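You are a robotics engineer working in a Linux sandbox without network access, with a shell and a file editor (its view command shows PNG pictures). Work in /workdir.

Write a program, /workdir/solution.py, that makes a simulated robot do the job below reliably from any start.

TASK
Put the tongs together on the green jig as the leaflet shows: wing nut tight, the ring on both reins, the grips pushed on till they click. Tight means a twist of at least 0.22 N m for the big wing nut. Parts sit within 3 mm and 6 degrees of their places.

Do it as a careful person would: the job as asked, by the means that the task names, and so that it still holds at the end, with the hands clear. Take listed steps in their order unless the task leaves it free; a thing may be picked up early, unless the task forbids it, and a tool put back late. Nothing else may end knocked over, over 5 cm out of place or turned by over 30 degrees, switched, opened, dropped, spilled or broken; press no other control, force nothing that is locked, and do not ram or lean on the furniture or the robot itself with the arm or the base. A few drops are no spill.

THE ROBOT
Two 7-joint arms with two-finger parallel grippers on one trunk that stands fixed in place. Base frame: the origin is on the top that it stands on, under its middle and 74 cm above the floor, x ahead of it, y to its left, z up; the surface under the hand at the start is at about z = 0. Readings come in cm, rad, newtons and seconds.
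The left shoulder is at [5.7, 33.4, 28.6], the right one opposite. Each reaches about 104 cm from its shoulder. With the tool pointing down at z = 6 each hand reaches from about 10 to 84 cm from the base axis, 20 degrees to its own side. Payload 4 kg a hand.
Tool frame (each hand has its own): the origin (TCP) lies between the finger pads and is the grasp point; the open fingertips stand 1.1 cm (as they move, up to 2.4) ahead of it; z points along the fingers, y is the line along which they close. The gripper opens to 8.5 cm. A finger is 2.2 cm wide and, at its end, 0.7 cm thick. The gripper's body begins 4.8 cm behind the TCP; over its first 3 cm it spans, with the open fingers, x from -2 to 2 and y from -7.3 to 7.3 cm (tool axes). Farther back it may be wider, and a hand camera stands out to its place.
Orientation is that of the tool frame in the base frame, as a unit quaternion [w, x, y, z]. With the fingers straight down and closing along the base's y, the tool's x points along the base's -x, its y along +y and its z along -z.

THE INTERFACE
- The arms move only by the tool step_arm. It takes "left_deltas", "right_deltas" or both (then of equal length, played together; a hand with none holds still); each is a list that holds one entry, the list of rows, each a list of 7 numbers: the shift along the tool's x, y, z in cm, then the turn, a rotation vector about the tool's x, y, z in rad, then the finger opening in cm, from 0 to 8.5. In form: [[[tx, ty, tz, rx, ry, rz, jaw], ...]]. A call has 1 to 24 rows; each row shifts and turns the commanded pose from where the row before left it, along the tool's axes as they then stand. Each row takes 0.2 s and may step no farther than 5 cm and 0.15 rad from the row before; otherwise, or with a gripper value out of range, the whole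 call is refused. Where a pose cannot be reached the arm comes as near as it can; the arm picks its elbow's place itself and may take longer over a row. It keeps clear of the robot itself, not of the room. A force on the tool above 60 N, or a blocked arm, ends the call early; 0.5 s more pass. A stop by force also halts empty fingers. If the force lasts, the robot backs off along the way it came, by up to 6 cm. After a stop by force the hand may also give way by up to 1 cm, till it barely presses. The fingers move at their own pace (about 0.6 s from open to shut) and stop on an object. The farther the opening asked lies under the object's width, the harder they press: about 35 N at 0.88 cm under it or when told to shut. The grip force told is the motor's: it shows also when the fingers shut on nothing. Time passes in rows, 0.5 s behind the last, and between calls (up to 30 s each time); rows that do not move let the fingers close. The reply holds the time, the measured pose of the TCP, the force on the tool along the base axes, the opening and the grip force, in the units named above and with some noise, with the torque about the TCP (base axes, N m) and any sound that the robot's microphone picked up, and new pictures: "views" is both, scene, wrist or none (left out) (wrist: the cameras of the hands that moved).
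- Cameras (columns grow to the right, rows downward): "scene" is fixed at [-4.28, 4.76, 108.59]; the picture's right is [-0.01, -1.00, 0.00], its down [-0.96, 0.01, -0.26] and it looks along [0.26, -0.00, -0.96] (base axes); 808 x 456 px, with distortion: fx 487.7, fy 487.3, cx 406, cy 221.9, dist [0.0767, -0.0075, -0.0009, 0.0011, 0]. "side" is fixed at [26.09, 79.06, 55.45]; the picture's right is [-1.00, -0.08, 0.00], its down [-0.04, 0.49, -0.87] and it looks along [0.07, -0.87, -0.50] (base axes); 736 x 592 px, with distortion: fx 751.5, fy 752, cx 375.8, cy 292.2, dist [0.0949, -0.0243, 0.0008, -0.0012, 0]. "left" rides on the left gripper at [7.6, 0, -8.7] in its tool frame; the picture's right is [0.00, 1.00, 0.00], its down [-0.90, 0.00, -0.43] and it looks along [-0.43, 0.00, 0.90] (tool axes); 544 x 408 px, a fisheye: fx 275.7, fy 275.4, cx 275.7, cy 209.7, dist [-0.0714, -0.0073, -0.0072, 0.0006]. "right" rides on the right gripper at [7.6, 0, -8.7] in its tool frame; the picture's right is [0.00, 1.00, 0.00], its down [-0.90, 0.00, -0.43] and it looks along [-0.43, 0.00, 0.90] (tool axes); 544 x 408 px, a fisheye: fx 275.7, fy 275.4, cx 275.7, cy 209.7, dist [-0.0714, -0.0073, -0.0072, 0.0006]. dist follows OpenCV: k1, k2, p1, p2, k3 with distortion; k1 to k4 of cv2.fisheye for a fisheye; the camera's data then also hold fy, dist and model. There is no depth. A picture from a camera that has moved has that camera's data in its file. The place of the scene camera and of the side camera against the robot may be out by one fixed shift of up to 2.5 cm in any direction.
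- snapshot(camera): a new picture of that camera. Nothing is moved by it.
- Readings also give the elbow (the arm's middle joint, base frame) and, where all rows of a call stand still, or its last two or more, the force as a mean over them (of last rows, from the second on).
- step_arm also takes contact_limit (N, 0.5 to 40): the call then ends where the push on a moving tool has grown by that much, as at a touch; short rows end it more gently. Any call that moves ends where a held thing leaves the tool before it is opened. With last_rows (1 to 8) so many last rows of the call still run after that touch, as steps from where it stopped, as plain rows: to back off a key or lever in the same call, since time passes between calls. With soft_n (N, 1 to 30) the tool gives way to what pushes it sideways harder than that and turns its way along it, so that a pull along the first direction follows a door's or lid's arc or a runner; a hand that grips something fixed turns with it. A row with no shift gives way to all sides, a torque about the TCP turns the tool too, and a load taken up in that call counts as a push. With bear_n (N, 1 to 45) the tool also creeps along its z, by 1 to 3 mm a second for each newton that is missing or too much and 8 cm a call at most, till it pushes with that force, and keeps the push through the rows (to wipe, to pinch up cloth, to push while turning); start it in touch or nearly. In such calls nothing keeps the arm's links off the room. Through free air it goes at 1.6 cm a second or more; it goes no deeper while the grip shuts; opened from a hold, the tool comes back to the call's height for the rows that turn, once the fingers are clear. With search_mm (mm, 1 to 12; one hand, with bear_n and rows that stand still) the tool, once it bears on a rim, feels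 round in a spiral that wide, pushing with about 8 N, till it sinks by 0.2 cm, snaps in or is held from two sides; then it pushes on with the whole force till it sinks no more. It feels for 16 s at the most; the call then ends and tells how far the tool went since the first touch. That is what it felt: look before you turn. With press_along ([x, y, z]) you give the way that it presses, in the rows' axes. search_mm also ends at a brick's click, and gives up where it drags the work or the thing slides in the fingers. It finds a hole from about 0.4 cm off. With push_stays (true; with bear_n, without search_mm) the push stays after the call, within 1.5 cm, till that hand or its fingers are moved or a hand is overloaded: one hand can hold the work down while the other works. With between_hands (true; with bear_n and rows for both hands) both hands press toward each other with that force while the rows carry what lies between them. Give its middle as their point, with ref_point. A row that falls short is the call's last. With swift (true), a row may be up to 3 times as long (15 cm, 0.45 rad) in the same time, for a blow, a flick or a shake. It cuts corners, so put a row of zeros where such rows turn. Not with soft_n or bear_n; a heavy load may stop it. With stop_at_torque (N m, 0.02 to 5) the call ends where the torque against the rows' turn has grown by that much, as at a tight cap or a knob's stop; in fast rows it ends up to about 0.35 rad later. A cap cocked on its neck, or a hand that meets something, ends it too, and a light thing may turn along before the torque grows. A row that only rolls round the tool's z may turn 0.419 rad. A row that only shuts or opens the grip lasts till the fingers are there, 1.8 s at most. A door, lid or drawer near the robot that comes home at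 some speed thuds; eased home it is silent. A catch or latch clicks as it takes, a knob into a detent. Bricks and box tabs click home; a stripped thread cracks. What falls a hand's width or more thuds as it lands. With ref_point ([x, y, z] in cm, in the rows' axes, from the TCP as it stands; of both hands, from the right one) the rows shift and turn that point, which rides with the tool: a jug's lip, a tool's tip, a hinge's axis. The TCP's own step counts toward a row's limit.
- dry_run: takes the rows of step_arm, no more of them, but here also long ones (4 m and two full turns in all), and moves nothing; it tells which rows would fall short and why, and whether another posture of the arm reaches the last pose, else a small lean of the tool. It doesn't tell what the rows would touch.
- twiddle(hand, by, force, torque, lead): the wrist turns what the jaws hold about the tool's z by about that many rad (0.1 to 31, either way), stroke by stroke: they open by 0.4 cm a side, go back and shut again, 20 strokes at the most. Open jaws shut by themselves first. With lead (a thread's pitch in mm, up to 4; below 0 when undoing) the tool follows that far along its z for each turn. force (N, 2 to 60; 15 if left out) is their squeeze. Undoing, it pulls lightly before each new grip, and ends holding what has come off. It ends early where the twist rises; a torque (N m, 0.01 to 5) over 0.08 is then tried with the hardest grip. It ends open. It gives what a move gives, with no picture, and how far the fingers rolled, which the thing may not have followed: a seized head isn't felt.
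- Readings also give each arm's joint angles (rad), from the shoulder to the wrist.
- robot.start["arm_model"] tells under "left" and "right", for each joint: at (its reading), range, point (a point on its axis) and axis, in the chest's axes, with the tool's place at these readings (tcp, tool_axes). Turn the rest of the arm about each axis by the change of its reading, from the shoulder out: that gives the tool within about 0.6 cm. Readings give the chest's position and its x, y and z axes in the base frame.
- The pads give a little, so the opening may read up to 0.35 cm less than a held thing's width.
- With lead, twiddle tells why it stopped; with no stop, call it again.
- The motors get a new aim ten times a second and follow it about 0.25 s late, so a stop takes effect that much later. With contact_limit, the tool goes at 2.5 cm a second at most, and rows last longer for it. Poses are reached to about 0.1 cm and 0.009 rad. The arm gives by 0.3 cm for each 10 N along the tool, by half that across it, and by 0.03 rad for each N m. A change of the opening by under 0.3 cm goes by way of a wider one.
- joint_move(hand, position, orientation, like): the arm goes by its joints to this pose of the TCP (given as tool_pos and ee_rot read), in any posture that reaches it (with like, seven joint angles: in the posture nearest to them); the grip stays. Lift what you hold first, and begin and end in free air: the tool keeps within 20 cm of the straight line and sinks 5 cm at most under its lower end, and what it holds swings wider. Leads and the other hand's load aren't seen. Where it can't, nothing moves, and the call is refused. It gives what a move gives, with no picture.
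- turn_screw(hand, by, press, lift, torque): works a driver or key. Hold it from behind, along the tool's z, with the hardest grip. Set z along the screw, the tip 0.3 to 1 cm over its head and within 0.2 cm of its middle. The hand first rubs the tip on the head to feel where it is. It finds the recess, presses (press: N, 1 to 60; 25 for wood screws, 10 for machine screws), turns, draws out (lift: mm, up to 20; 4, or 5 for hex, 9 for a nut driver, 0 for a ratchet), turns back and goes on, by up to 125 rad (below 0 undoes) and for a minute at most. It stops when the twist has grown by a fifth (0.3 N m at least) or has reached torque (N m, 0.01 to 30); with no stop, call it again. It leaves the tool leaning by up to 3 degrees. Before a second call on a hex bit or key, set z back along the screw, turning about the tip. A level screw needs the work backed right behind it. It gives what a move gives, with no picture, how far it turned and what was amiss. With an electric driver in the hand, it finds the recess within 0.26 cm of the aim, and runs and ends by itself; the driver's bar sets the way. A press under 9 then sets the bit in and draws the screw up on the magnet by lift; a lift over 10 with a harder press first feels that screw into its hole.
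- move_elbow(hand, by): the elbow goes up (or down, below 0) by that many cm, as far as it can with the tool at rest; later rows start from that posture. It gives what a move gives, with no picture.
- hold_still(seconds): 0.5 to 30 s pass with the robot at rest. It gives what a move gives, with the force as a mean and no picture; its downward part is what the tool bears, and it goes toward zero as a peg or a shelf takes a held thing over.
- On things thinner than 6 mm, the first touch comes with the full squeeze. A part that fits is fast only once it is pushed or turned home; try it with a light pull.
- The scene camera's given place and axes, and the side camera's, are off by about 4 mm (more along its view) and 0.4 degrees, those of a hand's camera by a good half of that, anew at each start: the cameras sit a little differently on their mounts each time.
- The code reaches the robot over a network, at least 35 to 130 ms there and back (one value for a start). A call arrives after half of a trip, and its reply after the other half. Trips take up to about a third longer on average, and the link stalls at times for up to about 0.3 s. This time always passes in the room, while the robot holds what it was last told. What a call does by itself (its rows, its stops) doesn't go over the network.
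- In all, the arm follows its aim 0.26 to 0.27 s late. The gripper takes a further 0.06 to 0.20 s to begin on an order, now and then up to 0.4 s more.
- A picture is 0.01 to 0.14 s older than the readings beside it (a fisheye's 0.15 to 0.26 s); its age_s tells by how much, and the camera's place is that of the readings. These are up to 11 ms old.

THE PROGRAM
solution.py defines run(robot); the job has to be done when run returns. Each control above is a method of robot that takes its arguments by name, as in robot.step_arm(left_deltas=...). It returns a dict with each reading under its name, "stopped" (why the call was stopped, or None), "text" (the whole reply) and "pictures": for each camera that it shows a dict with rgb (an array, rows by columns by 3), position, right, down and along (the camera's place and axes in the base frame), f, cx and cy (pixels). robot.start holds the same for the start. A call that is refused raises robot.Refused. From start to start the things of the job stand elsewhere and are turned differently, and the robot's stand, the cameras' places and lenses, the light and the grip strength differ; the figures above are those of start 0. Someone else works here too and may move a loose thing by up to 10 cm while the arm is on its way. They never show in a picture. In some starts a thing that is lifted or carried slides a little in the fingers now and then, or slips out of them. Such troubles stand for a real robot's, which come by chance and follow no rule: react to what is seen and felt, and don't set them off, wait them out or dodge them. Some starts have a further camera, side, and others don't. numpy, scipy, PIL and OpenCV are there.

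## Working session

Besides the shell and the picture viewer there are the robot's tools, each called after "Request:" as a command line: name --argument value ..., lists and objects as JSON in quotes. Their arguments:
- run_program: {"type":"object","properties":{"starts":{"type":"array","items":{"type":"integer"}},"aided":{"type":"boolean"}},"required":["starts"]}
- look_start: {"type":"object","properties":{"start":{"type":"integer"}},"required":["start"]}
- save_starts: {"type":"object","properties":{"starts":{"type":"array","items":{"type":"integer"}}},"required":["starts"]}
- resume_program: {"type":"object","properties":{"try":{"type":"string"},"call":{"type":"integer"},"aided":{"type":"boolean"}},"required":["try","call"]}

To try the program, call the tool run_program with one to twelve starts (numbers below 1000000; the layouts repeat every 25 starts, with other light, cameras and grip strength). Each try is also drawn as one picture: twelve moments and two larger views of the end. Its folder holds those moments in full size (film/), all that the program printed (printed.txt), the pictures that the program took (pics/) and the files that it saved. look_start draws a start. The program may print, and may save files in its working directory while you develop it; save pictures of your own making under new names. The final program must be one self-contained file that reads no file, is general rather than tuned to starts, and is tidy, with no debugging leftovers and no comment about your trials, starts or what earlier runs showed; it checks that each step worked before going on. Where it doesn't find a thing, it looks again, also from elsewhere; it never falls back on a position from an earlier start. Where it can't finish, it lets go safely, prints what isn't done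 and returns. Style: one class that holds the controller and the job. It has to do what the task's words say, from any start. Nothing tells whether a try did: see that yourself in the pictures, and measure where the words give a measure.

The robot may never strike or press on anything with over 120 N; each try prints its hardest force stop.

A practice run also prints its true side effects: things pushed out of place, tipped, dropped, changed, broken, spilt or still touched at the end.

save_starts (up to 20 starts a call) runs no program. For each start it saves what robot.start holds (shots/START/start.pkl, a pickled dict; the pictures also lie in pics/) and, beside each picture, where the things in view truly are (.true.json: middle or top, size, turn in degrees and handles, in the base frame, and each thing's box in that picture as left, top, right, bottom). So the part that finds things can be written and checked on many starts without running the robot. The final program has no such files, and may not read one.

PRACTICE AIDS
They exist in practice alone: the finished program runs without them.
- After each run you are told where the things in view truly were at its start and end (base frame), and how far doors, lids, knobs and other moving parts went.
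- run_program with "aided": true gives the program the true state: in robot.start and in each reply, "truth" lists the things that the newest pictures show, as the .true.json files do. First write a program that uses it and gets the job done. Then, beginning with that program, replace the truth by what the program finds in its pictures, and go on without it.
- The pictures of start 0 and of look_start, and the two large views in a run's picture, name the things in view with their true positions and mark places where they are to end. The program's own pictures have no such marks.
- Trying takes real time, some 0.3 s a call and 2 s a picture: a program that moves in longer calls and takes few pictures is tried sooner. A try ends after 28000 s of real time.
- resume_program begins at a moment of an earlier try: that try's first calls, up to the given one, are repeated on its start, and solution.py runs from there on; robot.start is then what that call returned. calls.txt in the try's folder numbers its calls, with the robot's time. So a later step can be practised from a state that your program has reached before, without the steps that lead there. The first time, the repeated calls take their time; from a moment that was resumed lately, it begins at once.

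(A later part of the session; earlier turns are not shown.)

View /tmp/a.png

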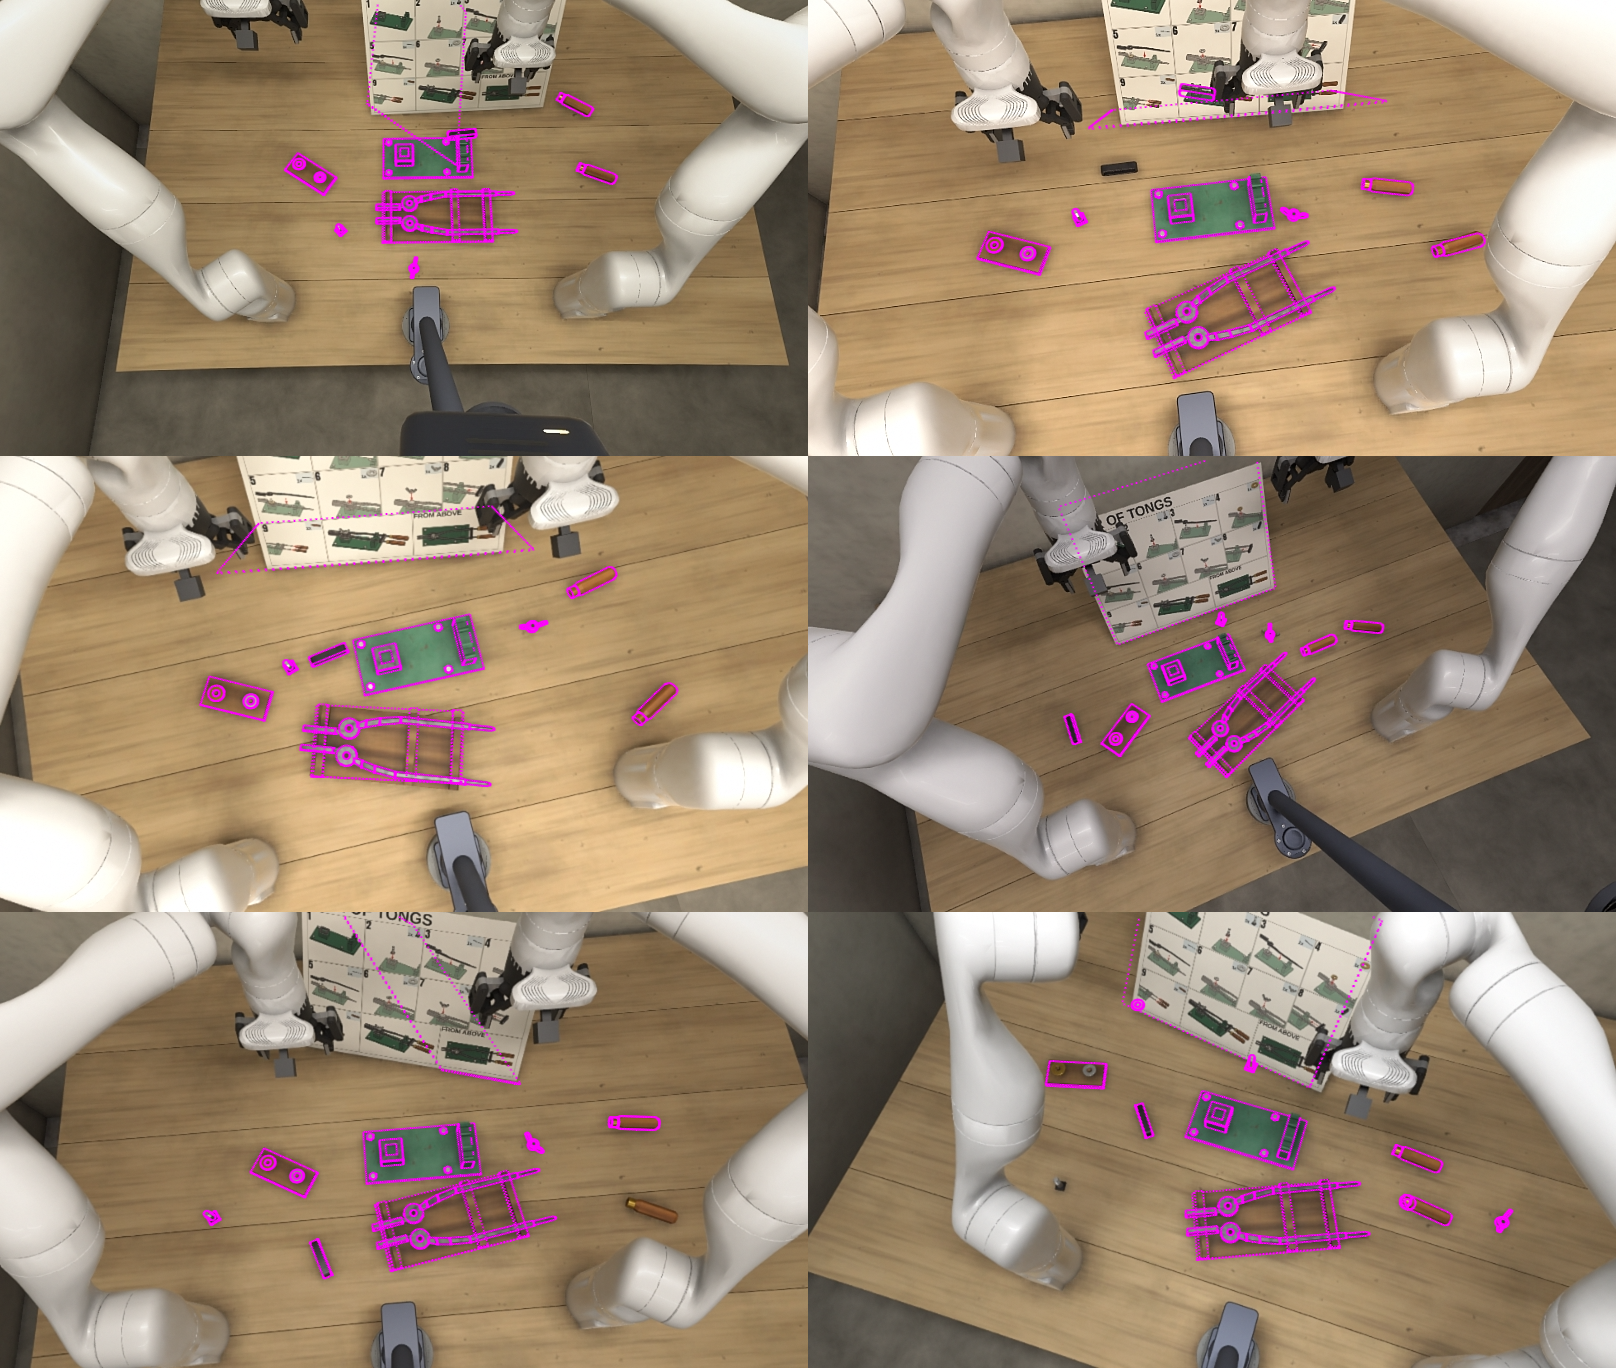

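```bash
cd /workdir; ls; ls src dev runs; cat src/order; cat src/a_head.py src/a_tables.py
```

```text
dev
pics
runs
shots
solution.py
src
start0
dev:
base.py
base2.py
cam.py
jig1.par
kin.py
kin2.py
m2.py
m3.py
m4.py
m5.py
m6.py
m_jig.py
meas.py
mont.py
off.py

runs:
003_start0
004_start1
005_start1
006_start1
007_start1
008_start1
009_start1
010_start1
011_start1
012_start1
013_start1
014_start1
015_start1
016_start1
017_start1
018_start1
019_start1

src:
a_head.py
a_tables.py
b_see.py
c_arm.py
order
a_head.py a_tables.py b_see.py c_arm.py
"""Put the tongs together on the green jig.

Lengths are in cm, angles in rad, forces in N. Poses are 4 x 4 matrices. The jig's frame has its origin
on the table under the bolt's pocket and its x axis along the reins.
"""
from functools import lru_cache
from itertools import product
from types import SimpleNamespace as Record

import cv2
import numpy as np
from numpy.linalg import inv, norm
from scipy.ndimage import distance_transform_edt
from scipy.optimize import least_squares
from scipy.spatial import ConvexHull
from scipy.spatial.transform import Rotation

PI = np.pi
DEGREE = PI / 180
UP = np.array([0.0, 0.0, 1.0])
FLIP = np.diag([-1.0, 1.0, -1.0, 1.0])

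# Mean and spread of log(red / green), log(green / blue) and log(brightness), relative to the table.
COLOURS = {
    "table": ((0.0, 0.0, -0.1), (0.035, 0.06, 0.3)),
    "green": ((-0.7, -0.15, -0.6), (0.15, 0.12, 0.5)),
    "brown": ((0.14, 0.05, -0.55), (0.05, 0.09, 0.35)),
    "orange": ((0.36, 0.3, -0.25), (0.1, 0.17, 0.35)),
    "brass": ((0.05, 0.75, -0.1), (0.1, 0.3, 0.45)),
    "steel": ((-0.17, -0.3, -0.25), (0.06, 0.11, 0.5)),
    "black": ((-0.17, -0.3, -1.25), (0.08, 0.12, 0.35)),
    "paper": ((-0.16, -0.24, 0.45), (0.04, 0.06, 0.25)),
}


# ---------------------------------------------------------------------------------------------- geometry

def pose(position=(0, 0, 0), turn=(0, 0, 0)):
    """A pose from a position and a rotation vector."""
    matrix = np.eye(4)
    matrix[:3, :3] = cv2.Rodrigues(np.array(turn, float))[0]
    matrix[:3, 3] = position
    return matrix


def level(position, yaw=0.0):
    return pose(position, yaw * UP)


def raised(frame, height):
    return pose(height * UP) @ frame


def moved(frame, points):
    return points @ frame[:3, :3].T + frame[:3, 3]


def turn_of(frame):
    return Rotation.from_matrix(frame[:3, :3]).as_rotvec()


def yaw_of(frame):
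    return np.arctan2(frame[1, 0], frame[0, 0])


def box(x0, x1, y0, y1, z0, z1):
    return np.array(list(product((x0, x1), (y0, y1), (z0, z1))), float)


def lathe(profile, at=(0, 0), sides=20):
    """Corners of an upright turned body; the profile lists heights and radii (across the flats)."""
    angles = (np.arange(sides) + 0.5) * 2 * PI / sides
    unit = np.c_[np.cos(angles), np.sin(angles)] / np.cos(PI / sides)
    return np.array([[*(at + radius * way), height] for height, radius in profile for way in unit])


def rod(*sections, sides=8):
    """Corners of a bar that runs along x through sections (x, y, z, radius)."""
    return np.vstack([lathe([(x, radius)], (y, z), sides)[:, [2, 0, 1]] for x, y, z, radius in sections])


def extruded(section, half, axis):
    return np.vstack([np.insert(np.array(section, float), axis, side, axis=1) for side in (-half, half)])


def shape(pieces, spacing=0.3, symmetry=1, cell=0.25):
    """A thing made of convex pieces (corners, colour), with points along its edges.

    A piece of colour "any" is traced by its edges alone; one without a colour only takes up room.
    """
    solids, edges, colours = [], [], []
    for corners, colour in pieces:
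        hull = ConvexHull(corners)
        low, high = corners.min(0), corners.max(0)
        planes = np.vstack([hull.equations, np.c_[np.eye(3), -high], np.c_[-np.eye(3), low]])
        solids.append(Record(planes=np.unique(planes.round(5), axis=0), colour=colour,
                             centre=(low + high) / 2, radius=norm(high - low) / 2))
        for face, corner in product(range(len(hull.simplices)), range(3)):
            other = hull.neighbors[face, corner]
            normals = hull.equations[[face, other], :3]
            if other > face and normals[0] @ normals[1] < 0.9995:
                a, b = corners[np.delete(hull.simplices[face], corner)]
                count = int(norm(b - a) / spacing) + 1
                edges += [[a + (b - a) * (k + 0.5) / count, (b - a) / count, *normals] for k in range(count)]
                colours += [colour or ""] * count
    edges = np.array(edges)
    return Record(solids=solids, points=edges[:, 0], steps=edges[:, 1], normals=edges[:, 2:],
                  colours=np.array(colours), radius=norm(edges[:, 0], axis=1).max(),
                  symmetry=symmetry, cell=cell)


def fingertip(opening):
    """How far the fingertips stand ahead of the TCP."""
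    return 1.1 + 0.92 * (np.sqrt(5.715 ** 2 - (opening / 2 - 0.49) ** 2) - 4.3)


@lru_cache(None)
def hand_shape(opening):
    gap, end = opening / 2, fingertip(opening)
    pad = [(gap, end), (gap + 0.7, end), (gap + 1.0, end - 0.8), (gap + 1.0, end - 3.8), (gap, end - 3.8)]
    links = [(gap + 0.1, end - 4.1), (gap + 0.8, end - 3.7), (gap + 2.8, end - 4.4), (gap + 3.1, end - 5.2),
             (7.0, -8.5), (0.6, -8.0)]
    pieces = [extruded(section, half, 0) * (1, side, 1)
              for section, half in ((pad, 1.1), (links, 1.95)) for side in (-1, 1)]
    pieces += [box(-2, 2, -3.6, 3.6, -9, -4.9), lathe([(-6.2, 2.0), (-8.0, 3.8), (-11.0, 4.5), (-31.0, 4.6)], sides=8),
               box(4, 9.8, -1.7, 1.7, -12.5, -7.4), box(-7, -3, -2, 2, -14, -8.5), box(3, 8, -4.5, 4.5, -21, -16)]
    return shape([(corners, None) for corners in pieces], spacing=0.5)


def tong_half(side):
    rein = [(1.3, -0.55, -0.55, 0.45), (2.7, -1.1, -0.38, 0.56), (4.9, -1.73, 0, 0.55), (8.3, -2.32, 0, 0.5),
            (19.75, -2.32, 0, 0.44)]
    pieces = [(lathe([(-0.97, 1.65), (-0.13, 1.65)]), "steel"), (lathe([(-0.97, 0.55), (-0.13, 0.55)]), "any"),
              (box(-7.45, -2.2, 0.21, 1.0, -0.97, 0.97), "steel"), (box(-2.4, -1, 0.21, 1.0, -0.97, -0.13), None),
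              (rod((19.7, -2.32, 0, 0.33), (23.3, -2.32, 0, 0.31), (23.8, -2.32, 0, 0.15)), "steel")]
    pieces += [(rod(a, b), "steel") for a, b in zip(rein, rein[1:])]
    return shape([(corners * (1, side, side), colour) for corners, colour in pieces])


def washer(radius, colour):
    return shape([(lathe([(0, radius), (0.23, radius)]), colour), (lathe([(0, 0.54), (0.23, 0.54)]), "any")],
                 symmetry=0)


WING = extruded([(0.7, 0.25), (1.1, 0.2), (1.75, 0.75), (2.3, 1.5), (2.25, 1.9), (1.9, 2.15), (1.55, 2.0),
                 (0.7, 0.85)], 0.17, 1)
RING = extruded([(y * a, z * b) for y, z in ((3.3, 0.5), (3.15, 0.85), (2.8, 1.0))
                 for a, b in product((-1, 1), repeat=2)], 0.7, 0)
GRIP = shape([(rod((-3.05, 0, 0, 0.88), (-2.5, 0, 0, 1.1), (3.8, 0, 0, 1.1), (4.25, 0, 0, 0.85)), "orange"),
              (rod((-4.25, 0, 0, 0.9), (-3.05, 0, 0, 0.9), sides=20), "brass")])
SHAPES = {
    "leaflet": shape([(extruded([(-9.65, 0), (-9.3, 0), (9.65, 26.1), (9.65, 26.5)], 21, 0), "paper"),
                      (extruded([(-9.0, 0), (9.65, 0), (9.65, 25.7)], 21, 0), None)], spacing=1.0, cell=0.75),
    "jig": shape([(box(-4.95, 15.97, -4.95, 4.95, 0, 0.65), "green"), (box(-2, 2, -2, 2, 0.65, 3.36), "green"),
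                  (box(-2, 2, -2, 2, 3.36, 3.85), "steel"), (box(-0.97, 0.97, -0.97, 0.97, 3.8, 3.86), "any"),
                  (box(12.55, 14.5, -3.66, 3.66, 0.65, 4.48), "green")]
                 + [(box(12.55, 14.5, y - 0.4, y + 0.4, 4.4, 5.6), None) for y in (-3.2, -1.4, 1.4, 3.2)]
                 + [(lathe([(0.65, 0.58), (1.15, 0.58)], at, 6), "any") for at in product((-3.7, 10), (-3.82, 3.82))],
                 spacing=0.4, cell=0.5),
    "rest": shape([(box(-12.5, 12.5, -6, 6, 0, 0.6), "brown")]
                  + [(box(x - 0.75, x + 0.75, -6, 6, 0.6, top), "brown")
                     for x, top in ((-11.3, 1.6), (4.1, 2.1), (11.4, 2.1))], spacing=0.6, cell=0.5),
    "peg board": shape([(box(-5.5, 5.5, -2.5, 2.5, 0, 0.8), "brown")]
                       + [(lathe([(0.8, 0.7), (2.2, 0.7)], (x, 0), 8), None) for x in (-3, 3)], symmetry=2),
    "bolt": shape([(box(-0.85, 0.85, -0.85, 0.85, 0, 0.68), "black"),
                   (lathe([(0.68, 0.49), (4.15, 0.49), (4.3, 0.38)], sides=16), "steel")], spacing=0.2, symmetry=4),
    "lower half": tong_half(1),
    "upper half": tong_half(-1),
    "brass washer": washer(1.3, "brass"),
    "steel washer": washer(1.17, "steel"),
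    "wing nut": shape([(lathe([(0, 0.9), (1.0, 0.86)]), "steel"), (lathe([(0.9, 0.5), (1.01, 0.5)]), "any"),
                       (WING, "steel"), (WING * (-1, 1, 1), "steel")], spacing=0.2, symmetry=2),
    "ring": shape([(RING, "black")], symmetry=2),
    "first grip": GRIP,
    "second grip": GRIP,
}
TRUNK = shape([(corners, None) for corners in (
    lathe([(0, 4.8), (7.5, 4.8)], sides=8), box(-10, 9, -3, 3, 7, 10),
    np.vstack([box(-1, 3, -2, 2, 9, 10), box(-22, -18, -2, 2, 69, 70)]))], spacing=1.0)


def gap_between(first, first_pose, second, second_pose, enough=3.0):
    """The distance between two things, up to `enough`; below zero where they overlap."""
    gap = enough
    for a, b, relative in ((first, second, inv(second_pose) @ first_pose),
                           (second, first, inv(first_pose) @ second_pose)):
        if norm(relative[:3, 3]) > a.radius + b.radius + enough:
            break
        points = moved(relative, a.points)
        for solid in b.solids:
            near = points[((points - solid.centre) ** 2).sum(1) < (solid.radius + gap) ** 2]
            if len(near):
                gap = min(gap, (near @ solid.planes[:, :3].T + solid.planes[:, 3]).max(1).min())
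    return gap


def hidden(points, eye, things):
    """Which points are hidden from the eye by things (shape, pose, margin)."""
    result = np.zeros(len(points), bool)
    for thing, frame, margin in things:
        local, lens = moved(inv(frame), points), moved(inv(frame), eye)
        ways = lens - local
        lengths = (ways ** 2).sum(1)
        for solid in thing.solids:
            normals, offsets = solid.planes[:, :3], solid.planes[:, 3] - margin
            if (normals @ lens + offsets).max() < 0:
                continue
            offset = local - solid.centre
            along = np.clip(-(offset * ways).sum(1) / lengths, 0, 1)
            near = ((offset + along[:, None] * ways) ** 2).sum(1) < (solid.radius + 2 * abs(margin)) ** 2
            near = np.flatnonzero(near & ~result)
            slope = ways[near] @ normals.T + 1e-9
            cross = -(local[near] @ normals.T + offsets) / slope
            result[near] = (np.where(slope < 0, cross, 0).max(1, initial=0)
                            < np.where(slope > 0, cross, 1).min(1, initial=1))
    return result


def plan_view(thing, frame, count=110):
    """Points (position, colour, weight) that a thing covers from above, and points just beside it."""
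    cell, size = thing.cell / 2, int(thing.radius / thing.cell) * 2 + 14
    grid = np.stack(np.meshgrid(*[np.arange(-size, size + 1) * cell] * 2), -1)
    top, bottom = np.full(grid.shape[:2], -99.0), np.full(grid.shape[:2], 99.0)
    colours = np.full(grid.shape[:2], "", "U8")
    for solid in (solid for solid in thing.solids if solid.colour):
        normals = solid.planes[:, :3] @ frame[:3, :3].T + 1e-7 * UP
        heights = -(grid @ normals[:, :2].T + solid.planes[:, 3]) / normals[:, 2]
        high, low = heights[..., normals[:, 2] > 0].min(-1), heights[..., normals[:, 2] < 0].max(-1)
        over = (low < high) & (high > top - 1e-3)
        top[over], colours[over] = high[over], solid.colour
        bottom = np.where(low < high, np.minimum(bottom, low), bottom)
    away, nearest = distance_transform_edt(top == -99, return_indices=True)
    samples, random = [], np.random.default_rng(0)
    areas = {colour: np.sum(colours == colour) for colour in COLOURS if colour in colours}
    for colour, area in areas.items():
        share = np.sqrt(area) / np.sqrt(list(areas.values())).sum()
        beside = (away >= 4) & (away <= 7) & (colours[tuple(nearest)] == colour)
        for region, heights, sign in ((colours == colour, top, 1), (beside, ((top + bottom) / 2)[tuple(nearest)], -1)):
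            spots = random.permutation(np.c_[grid[region], heights[region]])[:int(count * share) + 1]
            samples += [(spot, colour, sign * share / len(spots)) for spot in spots]
    return samples


# ---------------------------------------------------------------------------------------------- pictures

def project(view, points, camera=None):
    """Pixel positions of points; those out of the lens's field land far outside the picture."""
    local = moved(inv(view.camera if camera is None else camera), points)
    x, y, z = local[..., 0], local[..., 1], local[..., 2]
    off_axis = np.hypot(x, y) + 1e-9
    angle = np.arctan2(off_axis, z)
    if view.fisheye:
        scale = angle * np.polyval([*view.lens[::-1], 1], angle ** 2) / off_axis
        x, y = x * scale, y * scale
    else:
        k1, k2, p1, p2, k3 = view.lens
        x, y = x / np.maximum(z, 0.1), y / np.maximum(z, 0.1)
        square = x * x + y * y
        scale = np.polyval([k3, k2, k1, 1], square)
        x, y = (x * scale + 2 * p1 * x * y + p2 * (square + 2 * x * x),
                y * scale + p1 * (square + 2 * y * y) + 2 * p2 * x * y)
    return np.where(angle[..., None] < 1.1, np.stack([x, y], -1) * view.focal + view.centre, -999.0)


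def in_picture(view, pixels):
    inside = ((pixels > 4) & (pixels < np.array(view.rgb.shape[1::-1]) - 5)).all(-1)
    return inside & (norm(pixels - view.centre, axis=-1) < (255 if view.fisheye else np.inf))


def lookup(image, pixels):
    return cv2.remap(image, pixels.astype(np.float32), None, cv2.INTER_LINEAR)


def colour_shares(rgb, table):
    """For each colour, how likely each pixel is to show it, given the colour of the table."""
    logs = np.log(cv2.GaussianBlur(rgb, (0, 0), 0.6) + 4) - np.log(table + 4)
    tones = np.dstack([logs[..., 0] - logs[..., 1], logs[..., 1] - logs[..., 2], logs.mean(2)])
    odds = {colour: ((1 + (((tones - mean) / spread) ** 2).sum(2) / 8) ** -5.5 / np.prod(spread)).astype(np.float32)
            for colour, (mean, spread) in COLOURS.items()}
    odds["table"] *= 3
    total = sum(odds.values())
    shares = {colour: value / total for colour, value in odds.items()}
    shares["steel"], shares["paper"] = (shares["steel"] + shares["paper"] + 0.5 * shares["black"],
                                        shares["paper"] + 0.5 * shares["steel"])
    return shares


def trace(view, thing, frame, others, reach):
    """Match the visible edges of a thing with edges in the picture, up to `reach` pixels away."""
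    eye = view.camera[:3, 3]
    facing = np.einsum("ijk,ik->ij", thing.normals, moved(inv(frame), eye) - thing.points) > 0
    sharp = (thing.normals[:, 0] * thing.normals[:, 1]).sum(1) < 0.5
    outline = facing[:, 0] != facing[:, 1]
    index = np.flatnonzero((outline | (facing.all(1) & sharp)) & (thing.colours != ""))
    points = moved(frame, thing.points[index])
    seen = in_picture(view, project(view, points)) & ~hidden(points, eye, [(thing, frame, -0.04), *others])
    expected, index = len(index), index[seen]
    if len(index) < 8:
        return None
    local = thing.points[index]
    pixels, ahead, out = (project(view, moved(frame, local + step))
                          for step in (0, thing.steps[index], 0.05 * thing.normals[index].sum(1)))
    length = norm(ahead - pixels, axis=1) + 1e-9
    across = (ahead - pixels)[:, ::-1] * (1, -1) / length[:, None]
    across *= np.where(((out - pixels) * across).sum(1) < 0, -1, 1)[:, None]
    offsets = np.arange(-reach - 2, reach + 2.1, 0.5)
    lines = pixels[:, None] + offsets[:, None] * across[:, None]
    tones, share = lookup(view.tones, lines), np.zeros(lines.shape[:2])
    for colour in set(thing.colours[index]) & set(COLOURS):
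        chosen = thing.colours[index] == colour
        share[chosen] = lookup(view.shares[colour], lines[chosen])
    slope = 0.4 * norm(tones[:, 4:] - tones[:, :-4], axis=2) / (tones[..., 0].mean(1, keepdims=True) + 20)
    before, strength, after = slope[:, 1:-3], slope[:, 2:-2], slope[:, 3:-1]
    contrast = (share[:, :-8] + share[:, 1:-7] - share[:, 7:-1] - share[:, 8:]) / 2
    peaks = strength * (strength >= np.maximum(before, after))
    merit = np.sqrt(peaks) * (0.6 + np.maximum(contrast, -0.3)) * np.exp(-0.5 * (offsets[4:-4] / reach) ** 2)
    best = np.arange(len(index)), merit.argmax(1)
    bend = np.maximum(2 * strength[best] - before[best] - after[best], 1e-6)
    shift = offsets[4:-4][best[1]] + np.clip(0.25 * (after[best] - before[best]) / bend, -0.25, 0.25)
    weight = np.minimum(length / 3, 1)
    clear = np.clip((peaks[best] - 0.04) / 0.16, 0, 1)
    rim = weight * outline[index] * np.isin(thing.colours[index], list(COLOURS))
    return Record(points=local, pixels=pixels + shift[:, None] * across, across=across, weight=np.sqrt(weight) * clear,
                  support=np.average(np.sqrt(clear) * np.exp(-0.5 * shift ** 2), weights=weight),
                  contrast=contrast[:, len(offsets) // 2 - 4] @ rim / (rim.sum() + 1e-9), seen=len(index) / expected)


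# ---------------------------------------------------------------------------------------------- the job

WORKTOP = np.array([(4.0, -64.0), (76.0, 56.0)])
ON_TABLE = (1.0, 1.0, 0, 0, 0, 0.3)
HOLDERS = {"lower half": "rest", "upper half": "rest", "brass washer": "peg board", "steel washer": "peg board"}
HEIGHTS = {"lower half": 2.58, "upper half": 2.58, "brass washer": 2.2, "steel washer": 2.2, "ring": 1.0,
           "first grip": 1.1, "second grip": 1.1}
```

```bash
cd /workdir; cat src/b_see.py src/c_arm.py; cat dev/off.py; cat /tmp/t.py
```

```text
class TongsJob:
    """The controller of both arms and the steps of the job."""

    # ------------------------------------------------------------------------------------------ seeing

    def develop(self, camera, picture):
        """Turn a picture into a view: its geometry, what hides parts of it, and its colour classes."""
        given = pose(picture["position"])
        given[:3, :3] = Rotation.from_matrix(np.c_[picture["right"], picture["down"], picture["along"]]).as_matrix()
        rgb = picture["rgb"].astype(np.float32)
        view = Record(name=camera, rgb=rgb, given=given, camera=given @ self.mountings.get(camera, np.eye(4)),
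                      focal=np.array([picture["f"], picture["fy"]]), centre=np.array([picture["cx"], picture["cy"]]),
                      lens=np.array(picture["dist"]), fisheye=picture["model"] == "fisheye",
                      robot=self.robot_bodies(camera),
                      tones=np.dstack([rgb.mean(2), 2.5 * (rgb[..., 0] - rgb[..., 1]), 2 * (rgb[..., 0] - rgb[..., 2])]))
        spots = np.mgrid[4:62:1.5, -55:55:1.5, 0:1].reshape(3, -1).T
        pixels = project(view, spots)
        spots, pixels = spots[in_picture(view, pixels)], pixels[in_picture(view, pixels)]
        bare = ~hidden(spots, view.camera[:3, 3], view.robot + self.bodies(margin=0.5))
        if bare.sum() > 40:
            nearness = norm(spots[bare] - view.camera[:3, 3], axis=1) ** -2.0
            chosen = np.random.default_rng(0).choice(pixels[bare], 600, p=nearness / nearness.sum())
            self.table_colours[camera] = np.median(lookup(rgb, chosen[None])[0], axis=0)
        view.shares = colour_shares(rgb, self.table_colours.get(camera, np.median(rgb, axis=(0, 1))))
        return view

    def bodies(self, but=(), margin=0.0):
        return [(SHAPES[name], frame, margin) for name, frame in self.places.items() if name not in but]

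    def proposals(self, view, name, lying, centre, reach, count=3):
        """Likely poses of a thing that lies as in the pose `lying`, by its colours, within reach of a centre."""
        thing = SHAPES[name]
        cell, eye = thing.cell, view.camera[:3, 3]
        low = np.maximum(np.subtract(centre[:2], reach), WORKTOP[0])
        size = np.ceil((np.minimum(np.add(centre[:2], reach), WORKTOP[1]) - low) / cell).astype(int)
        if size.min() < 1:
            return []
        border = int(thing.radius / cell) + 8
        grid = np.moveaxis(np.indices(size + 2 * border), 0, -1) * cell + low - border * cell
        samples, layers = plan_view(thing, lying), {}
        sparse = grid[::3, ::3]
        sparse = np.dstack([sparse, np.full(sparse.shape[:2], lying[2, 3] + max(spot[2] for spot, _, _ in samples))])
        sparse[..., 2] = np.minimum(sparse[..., 2], lying[2, 3] + 1.0)
        cover = view.robot + self.bodies((name, HOLDERS.get(name)), 0.15 if view.fisheye else 0.4)
        free = in_picture(view, project(view, sparse))
        free[free] = ~hidden(sparse[free], eye, cover)
        free = cv2.resize(free.astype(np.float32), None, fx=3, fy=3)[1:, 1:]
        free = cv2.copyMakeBorder(free, 0, 1, 0, 1, cv2.BORDER_REPLICATE)[:grid.shape[0], :grid.shape[1]]
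        keys = [(round((spot[2] + lying[2, 3]) / cell / 2) * cell * 2, colour) for spot, colour, _ in samples]
        for height, colour in set(keys):
            pixels = project(view, np.dstack([grid, np.full(grid.shape[:2], height)]))
            known = in_picture(view, pixels) * free
            layers[height, colour] = lookup(view.shares[colour], pixels) * known + np.float32(0.2) * (1 - known)
        extent = max(norm(spot[:2]) for spot, _, _ in samples)
        span = 2 * PI / thing.symmetry if thing.symmetry else 0
        span = span if lying[2, 2] > 0.99 else 2 * PI
        yaws = np.linspace(0, span, int(span * extent / cell / 3) + 1, endpoint=False)
        best, best_yaw = np.full(size, -1, np.float32), np.zeros(size)
        for yaw in yaws:
            score = np.zeros(size, np.float32)
            steps = np.round(moved(level((0, 0, 0), yaw), np.array([s[0] for s in samples])) / cell).astype(int) + border
            for (i, j, _), key, (_, _, weight) in zip(steps, keys, samples):
                score += np.float32(weight) * layers[key][i:i + size[0], j:j + size[1]]
            best_yaw[score > best] = yaw
            best = np.maximum(best, score)
        found = []
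        for _ in range(count):
            i, j = np.unravel_index(best.argmax(), best.shape)
            found.append((float(best[i, j]), level([*(low + cell * np.array([i, j])), 0], best_yaw[i, j]) @ lying))
            best[max(i - 6, 0):i + 7, max(j - 6, 0):j + 7] = -1
        return found

    def fit(self, views, name, frame, freedom=ON_TABLE, axes=None, mounting=None, reaches=(6, 4, 2.5, 2)):
        """Refine a thing's pose by its edges; `freedom` is the expected spread along and about `axes`.

        With `mounting`, a spread of the same kind, the camera's seat on its mount is refined as well.
        """
        thing = SHAPES[name]
        axes = pose(frame[:3, 3]) if axes is None else axes
        spread = np.r_[freedom, np.zeros(6) if mounting is None else mounting]
        free, seat = spread > 0, inv(views[0].given) @ views[0].camera

        def unpack(values):
            change = np.zeros(12)
            change[free] = values * spread[free]
            return axes @ pose(change[:3], change[3:6]) @ inv(axes) @ frame, seat @ pose(change[6:9], change[9:])

        def misfit(values, traces):
            placed, seated = unpack(values)
            errors = np.concatenate([
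                t.weight * ((project(view, moved(placed, t.points), view.camera if mounting is None
                                     else view.given @ seated) - t.pixels) * t.across).sum(1) for view, t in traces])
            return np.r_[np.sign(errors) * scale * np.sqrt(np.log1p((errors / scale) ** 2)), 0.7 * values]

        values, others = np.zeros(free.sum()), self.bodies((name,), -0.05)
        for step, reach in enumerate([*reaches, 2.5]):
            placed, seated = unpack(values)
            if mounting is not None:
                self.mountings[views[0].name] = seated
                for view in views:
                    view.camera = view.given @ seated
            traces = [(view, trace(view, thing, placed, view.robot + others, reach)) for view in views]
            traces, scale = [pair for pair in traces if pair[1]], reach / 4
            if not traces:
                return Record(pose=frame, quality=0.0, support=0.0, contrast=0.0, seen=0.0)
            if step < len(reaches) and free.any():
                values = least_squares(misfit, values, args=(traces,), max_nfev=8).x
        support, contrast, seen = np.mean([(t.support, t.contrast, t.seen) for _, t in traces], axis=0)
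        return Record(pose=placed, quality=(support + contrast) / 2, support=support, contrast=contrast, seen=seen)

    def __init__(self, robot):
        self.robot, self.reading = robot, robot.start
        self.arms = {side: self.read_arm(side) for side in ("left", "right")}
        self.places, self.mountings, self.table_colours = {}, {}, {}

    def read_arm(self, side):
        model, chest = self.robot.start["arm_model"][side], pose(self.robot.start["chest position"])
        chest[:3, :3] = np.transpose(self.robot.start["chest axes"])
        home = pose(model["tcp"])
        home[:3, :3] = Rotation.from_matrix(np.transpose(model["tool_axes"])).as_matrix()
        axes, points = np.array(model["axis"]) @ chest[:3, :3].T, moved(chest, np.array(model["point"]))
        shoulder = np.array([*points[0, :2], points[1, 2]])
        arm = Record(side=side, sign=1 if side == "left" else -1, zero=np.array(model["at"]), home=chest @ home,
                     limits=np.array(model["range"]), axes=axes / norm(axes, axis=1)[:, None], points=points,
                     shoulder=shoulder, base=shape([(lathe([(0, 5), (35, 6.5)], shoulder[:2], 8), None)], 1.0),
                     bias=np.zeros(3), jaw=min(self.reading[side + "_gripper_width"], 8.5), load=None, postures={})
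        arm.aim = self.tool(arm)
        return arm

    def sense(self, arm, name):
        return np.array(self.reading[f"{arm.side}_{name}"], float)

    def tool(self, arm):
        """The measured pose of the TCP, in the frame of the cameras."""
        frame = pose(self.sense(arm, "tool_pos") - arm.bias)
        frame[:3, :3] = Rotation.from_quat(np.roll(self.sense(arm, "ee_rot"), -1)).as_matrix()
        return frame

    @staticmethod
    def chain(arm, joints):
        """The tool's pose and the points and axes of the joints at these joint angles."""
        frame, points, axes = np.eye(4), [], []
        for point, axis, angle in zip(arm.points, arm.axes, joints - arm.zero):
            points.append(moved(frame, point))
            axes.append(frame[:3, :3] @ axis)
            step = pose(turn=axis * angle)
            step[:3, 3] = point - step[:3, :3] @ point
            frame = frame @ step
        return frame @ arm.home, np.array(points), np.array(axes)

    def robot_bodies(self, camera):
        """The parts of the robot, as things that hide the table from a camera."""
        margin = 0.5 if camera in self.arms else 2.0
        bodies = [(TRUNK, np.eye(4), margin)]
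        for arm in self.arms.values():
            opening = round(float(np.clip(self.sense(arm, "gripper_width"), 0, 8.5)), 1)
            bodies += [(arm.base, np.eye(4), margin),
                       (hand_shape(opening), self.tool(arm), 0.1 if camera == arm.side else margin)]
            if camera != arm.side:
                points = self.chain(arm, self.sense(arm, "joint angles"))[1]
                ball = lathe([(-5.5, 2.5), (-2.5, 5.5), (2.5, 5.5), (5.5, 2.5)], sides=6)
                limbs = [(np.vstack([ball + a, ball + b]), None)
                         for a, b in ((arm.shoulder, points[3]), (points[3], points[5]))]
                bodies.append((shape(limbs, spacing=50), np.eye(4), margin))
        return bodies

import sys,pickle,json,time,types,importlib.util,numpy as np,cv2,os
sys.path.insert(0,'/workdir/dev'); from mont import mont
np.set_printoptions(precision=2,suppress=True,linewidth=170)
def load():
    src=''.join(open('/workdir/src/'+f).read() for f in open('/workdir/src/order').read().split())
    fn='/tmp/sol_%d.py'%os.getpid(); open(fn,'w').write(src); sp=importlib.util.spec_from_file_location('sol',fn); m=importlib.util.module_from_spec(sp); sys.modules['sol']=m; sp.loader.exec_module(m); return m
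S=load()
def job(start): return S.TongsJob(types.SimpleNamespace(start=start))
def shot(n): return pickle.load(open(f'/workdir/shots/{n}/start.pkl','rb'))
def truth(things):
    o={}; D=np.pi/180; halves=[]; grips=[]
    for t in things:
        c=np.array(t['centre'],float); y=t['yaw']*D; n=t['name']
        if 'bolt' in n: o['bolt']=S.level(c-[0,0,2.15],y)
        elif 'washer' in n: o[n]=S.level(c-[0,0,.11],0)
        elif 'nut' in n: o['wing nut']=S.level(c-[0,0,1.1],y)
        elif 'ring' in n: o['ring']=S.level(c,y)
        elif 'grip' in n: grips.append(S.level(c,y))
        elif 'rest' in n: o['rest']=S.level(c*[1,1,0],y)
        elif 'peg' in n or 'leaf' in n: o[n]=S.level(c*[1,1,0],y)
    for k,g in zip(('first grip','second grip'),grips): o[k]=g
    if 'rest' in o:
        o['lower half']=o['rest']@S.pose((-6.4,-2.2,2.58)); o['upper half']=o['rest']@S.pose((-6.4,2.2,2.58))
    return o
def shot_truth(n):
    th={}
    for c in ('scene','side','left','right'):
        for t in json.load(open(f'/workdir/shots/{n}/pics/000_{c}.true.json'))['things']: th[t['name'],tuple(t['centre'])]=t
    return truth(th.values())
def draw(view,items,zoom=None,size=(480,360),cover=()):
    im=view.rgb[:,:,::-1].astype(np.uint8).copy(); P=[]
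    for th,T in items:
        th=S.SHAPES[th] if isinstance(th,str) else th
        eye=view.camera[:3,3]; f=np.einsum("ijk,ik->ij",th.normals,S.moved(np.linalg.inv(T),eye)-th.points)>0; sh=(th.normals[:,0]*th.normals[:,1]).sum(1)<.5
        k=((f[:,0]!=f[:,1])|(f.all(1)&sh))
        if (th.colours!='').any(): k&=th.colours!=''
        p=S.moved(T,th.points[k]); p=p[~S.hidden(p,eye,[(th,T,-.04),*cover])]; uv=S.project(view,p); P.append(uv[S.in_picture(view,uv)])
    uv=np.vstack(P) if P else np.zeros((0,2))
    if zoom and len(uv):
        lo=uv.min(0)-zoom;hi=uv.max(0)+zoom;c=(lo+hi)/2;k=min(size[0]/(hi-lo)[0],size[1]/(hi-lo)[1],7)
        M=np.array([[k,0,size[0]/2-k*c[0]],[0,k,size[1]/2-k*c[1]]]); im=cv2.warpAffine(im,M,size,flags=cv2.INTER_CUBIC); uv=uv@M[:,:2].T+M[:,2]
    for p in uv: cv2.circle(im,tuple(np.round(p*8).astype(int).tolist()),8 if zoom else 3,(255,0,255),-1,cv2.LINE_AA,3)
    return im
PAL=dict(table=(90,140,170),green=(0,200,0),brown=(0,40,110),orange=(0,110,255),brass=(0,255,255),steel=(255,130,60),black=(0,0,0),paper=(255,255,255))
def classes(view):
    return np.clip(sum(view.shares[c][...,None]*np.array(v) for c,v in PAL.items())/sum(view.shares.values())[...,None],0,255).astype(np.uint8)
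def label(im,t): cv2.putText(im,t,(3,14),0,.45,(255,255,0),1); return im
import sys; sys.path.insert(0,'/workdir/dev')
from off import *
from multiprocessing import Pool
cv2.setNumThreads(1)
ORDER=['leaflet','jig','lower half','upper half','rest','peg board','brass washer','steel washer','first grip','second grip','ring','bolt','wing nut']
def one(n):
    s=shot(n); j=job(s); t=time.time(); v=j.develop('scene',s['pictures']['scene']); T=shot_truth(n); out=[]
    for name in ORDER:
        pr=j.proposals(v,name,S.pose((0,0,S.HEIGHTS.get(name,0))),(35,0),70)
        fs=[j.fit([v],name,p) for sc,p in pr]
        k=int(np.argmax([f.quality+sc for f,(sc,p) in zip(fs,pr)])); j.places[name]=fs[k].pose
        out.append((name,[(sc,f.support,f.contrast,f.seen,f.pose) for f,(sc,p) in zip(fs,pr)],k))
    return n,out,T,time.time()-t,draw(v,j.places.items())
if __name__=='__main__':
    N=list(range(15))+list(range(25,40))
    with Pool(2) as p: R=p.map(one,N)
    pickle.dump([r[:4] for r in R],open('/tmp/scene.pkl','wb'))
    mont([r[4] for r in R[:6]],2,'/tmp/a.png')
    for n,out,T,dt,_ in R:
        e={}
        for name,c,k in out:
            if name in T:
                o=[T[name]] if 'grip' not in name else [T[g] for g in T if 'grip' in g]
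                e[name]=min((c[k][4][:2,3]-x[:2,3] for x in o),key=np.linalg.norm)
        m=np.median(list(e.values()),0)
        print(n,'%.0fs'%dt,m,' '.join(f'{name[:7]}:{np.linalg.norm(e[name]-m):.1f}({c[k][0]:.2f},{c[k][1]:.2f},{c[k][2]:.2f})' for name,c,k in out if name in e and (np.linalg.norm(e[name]-m)>1.5 or c[k][0]<.2)))
    for i,name in enumerate(ORDER):
        a=np.array([r[1][i][1][r[1][i][2]][:3] for r in R]); b=np.array([max((c[:3] for kk,c in enumerate(r[1][i][1]) if np.linalg.norm((c[4]-r[1][i][1][r[1][i][2]][4])[:2,3])>2.5),key=sum,default=(0,0,0)) for r in R])
        print(name,np.percentile(a,[10,50],axis=0).T.round(2).tolist(),'other',np.percentile(b,[50,90],axis=0).T.round(2).tolist())
```

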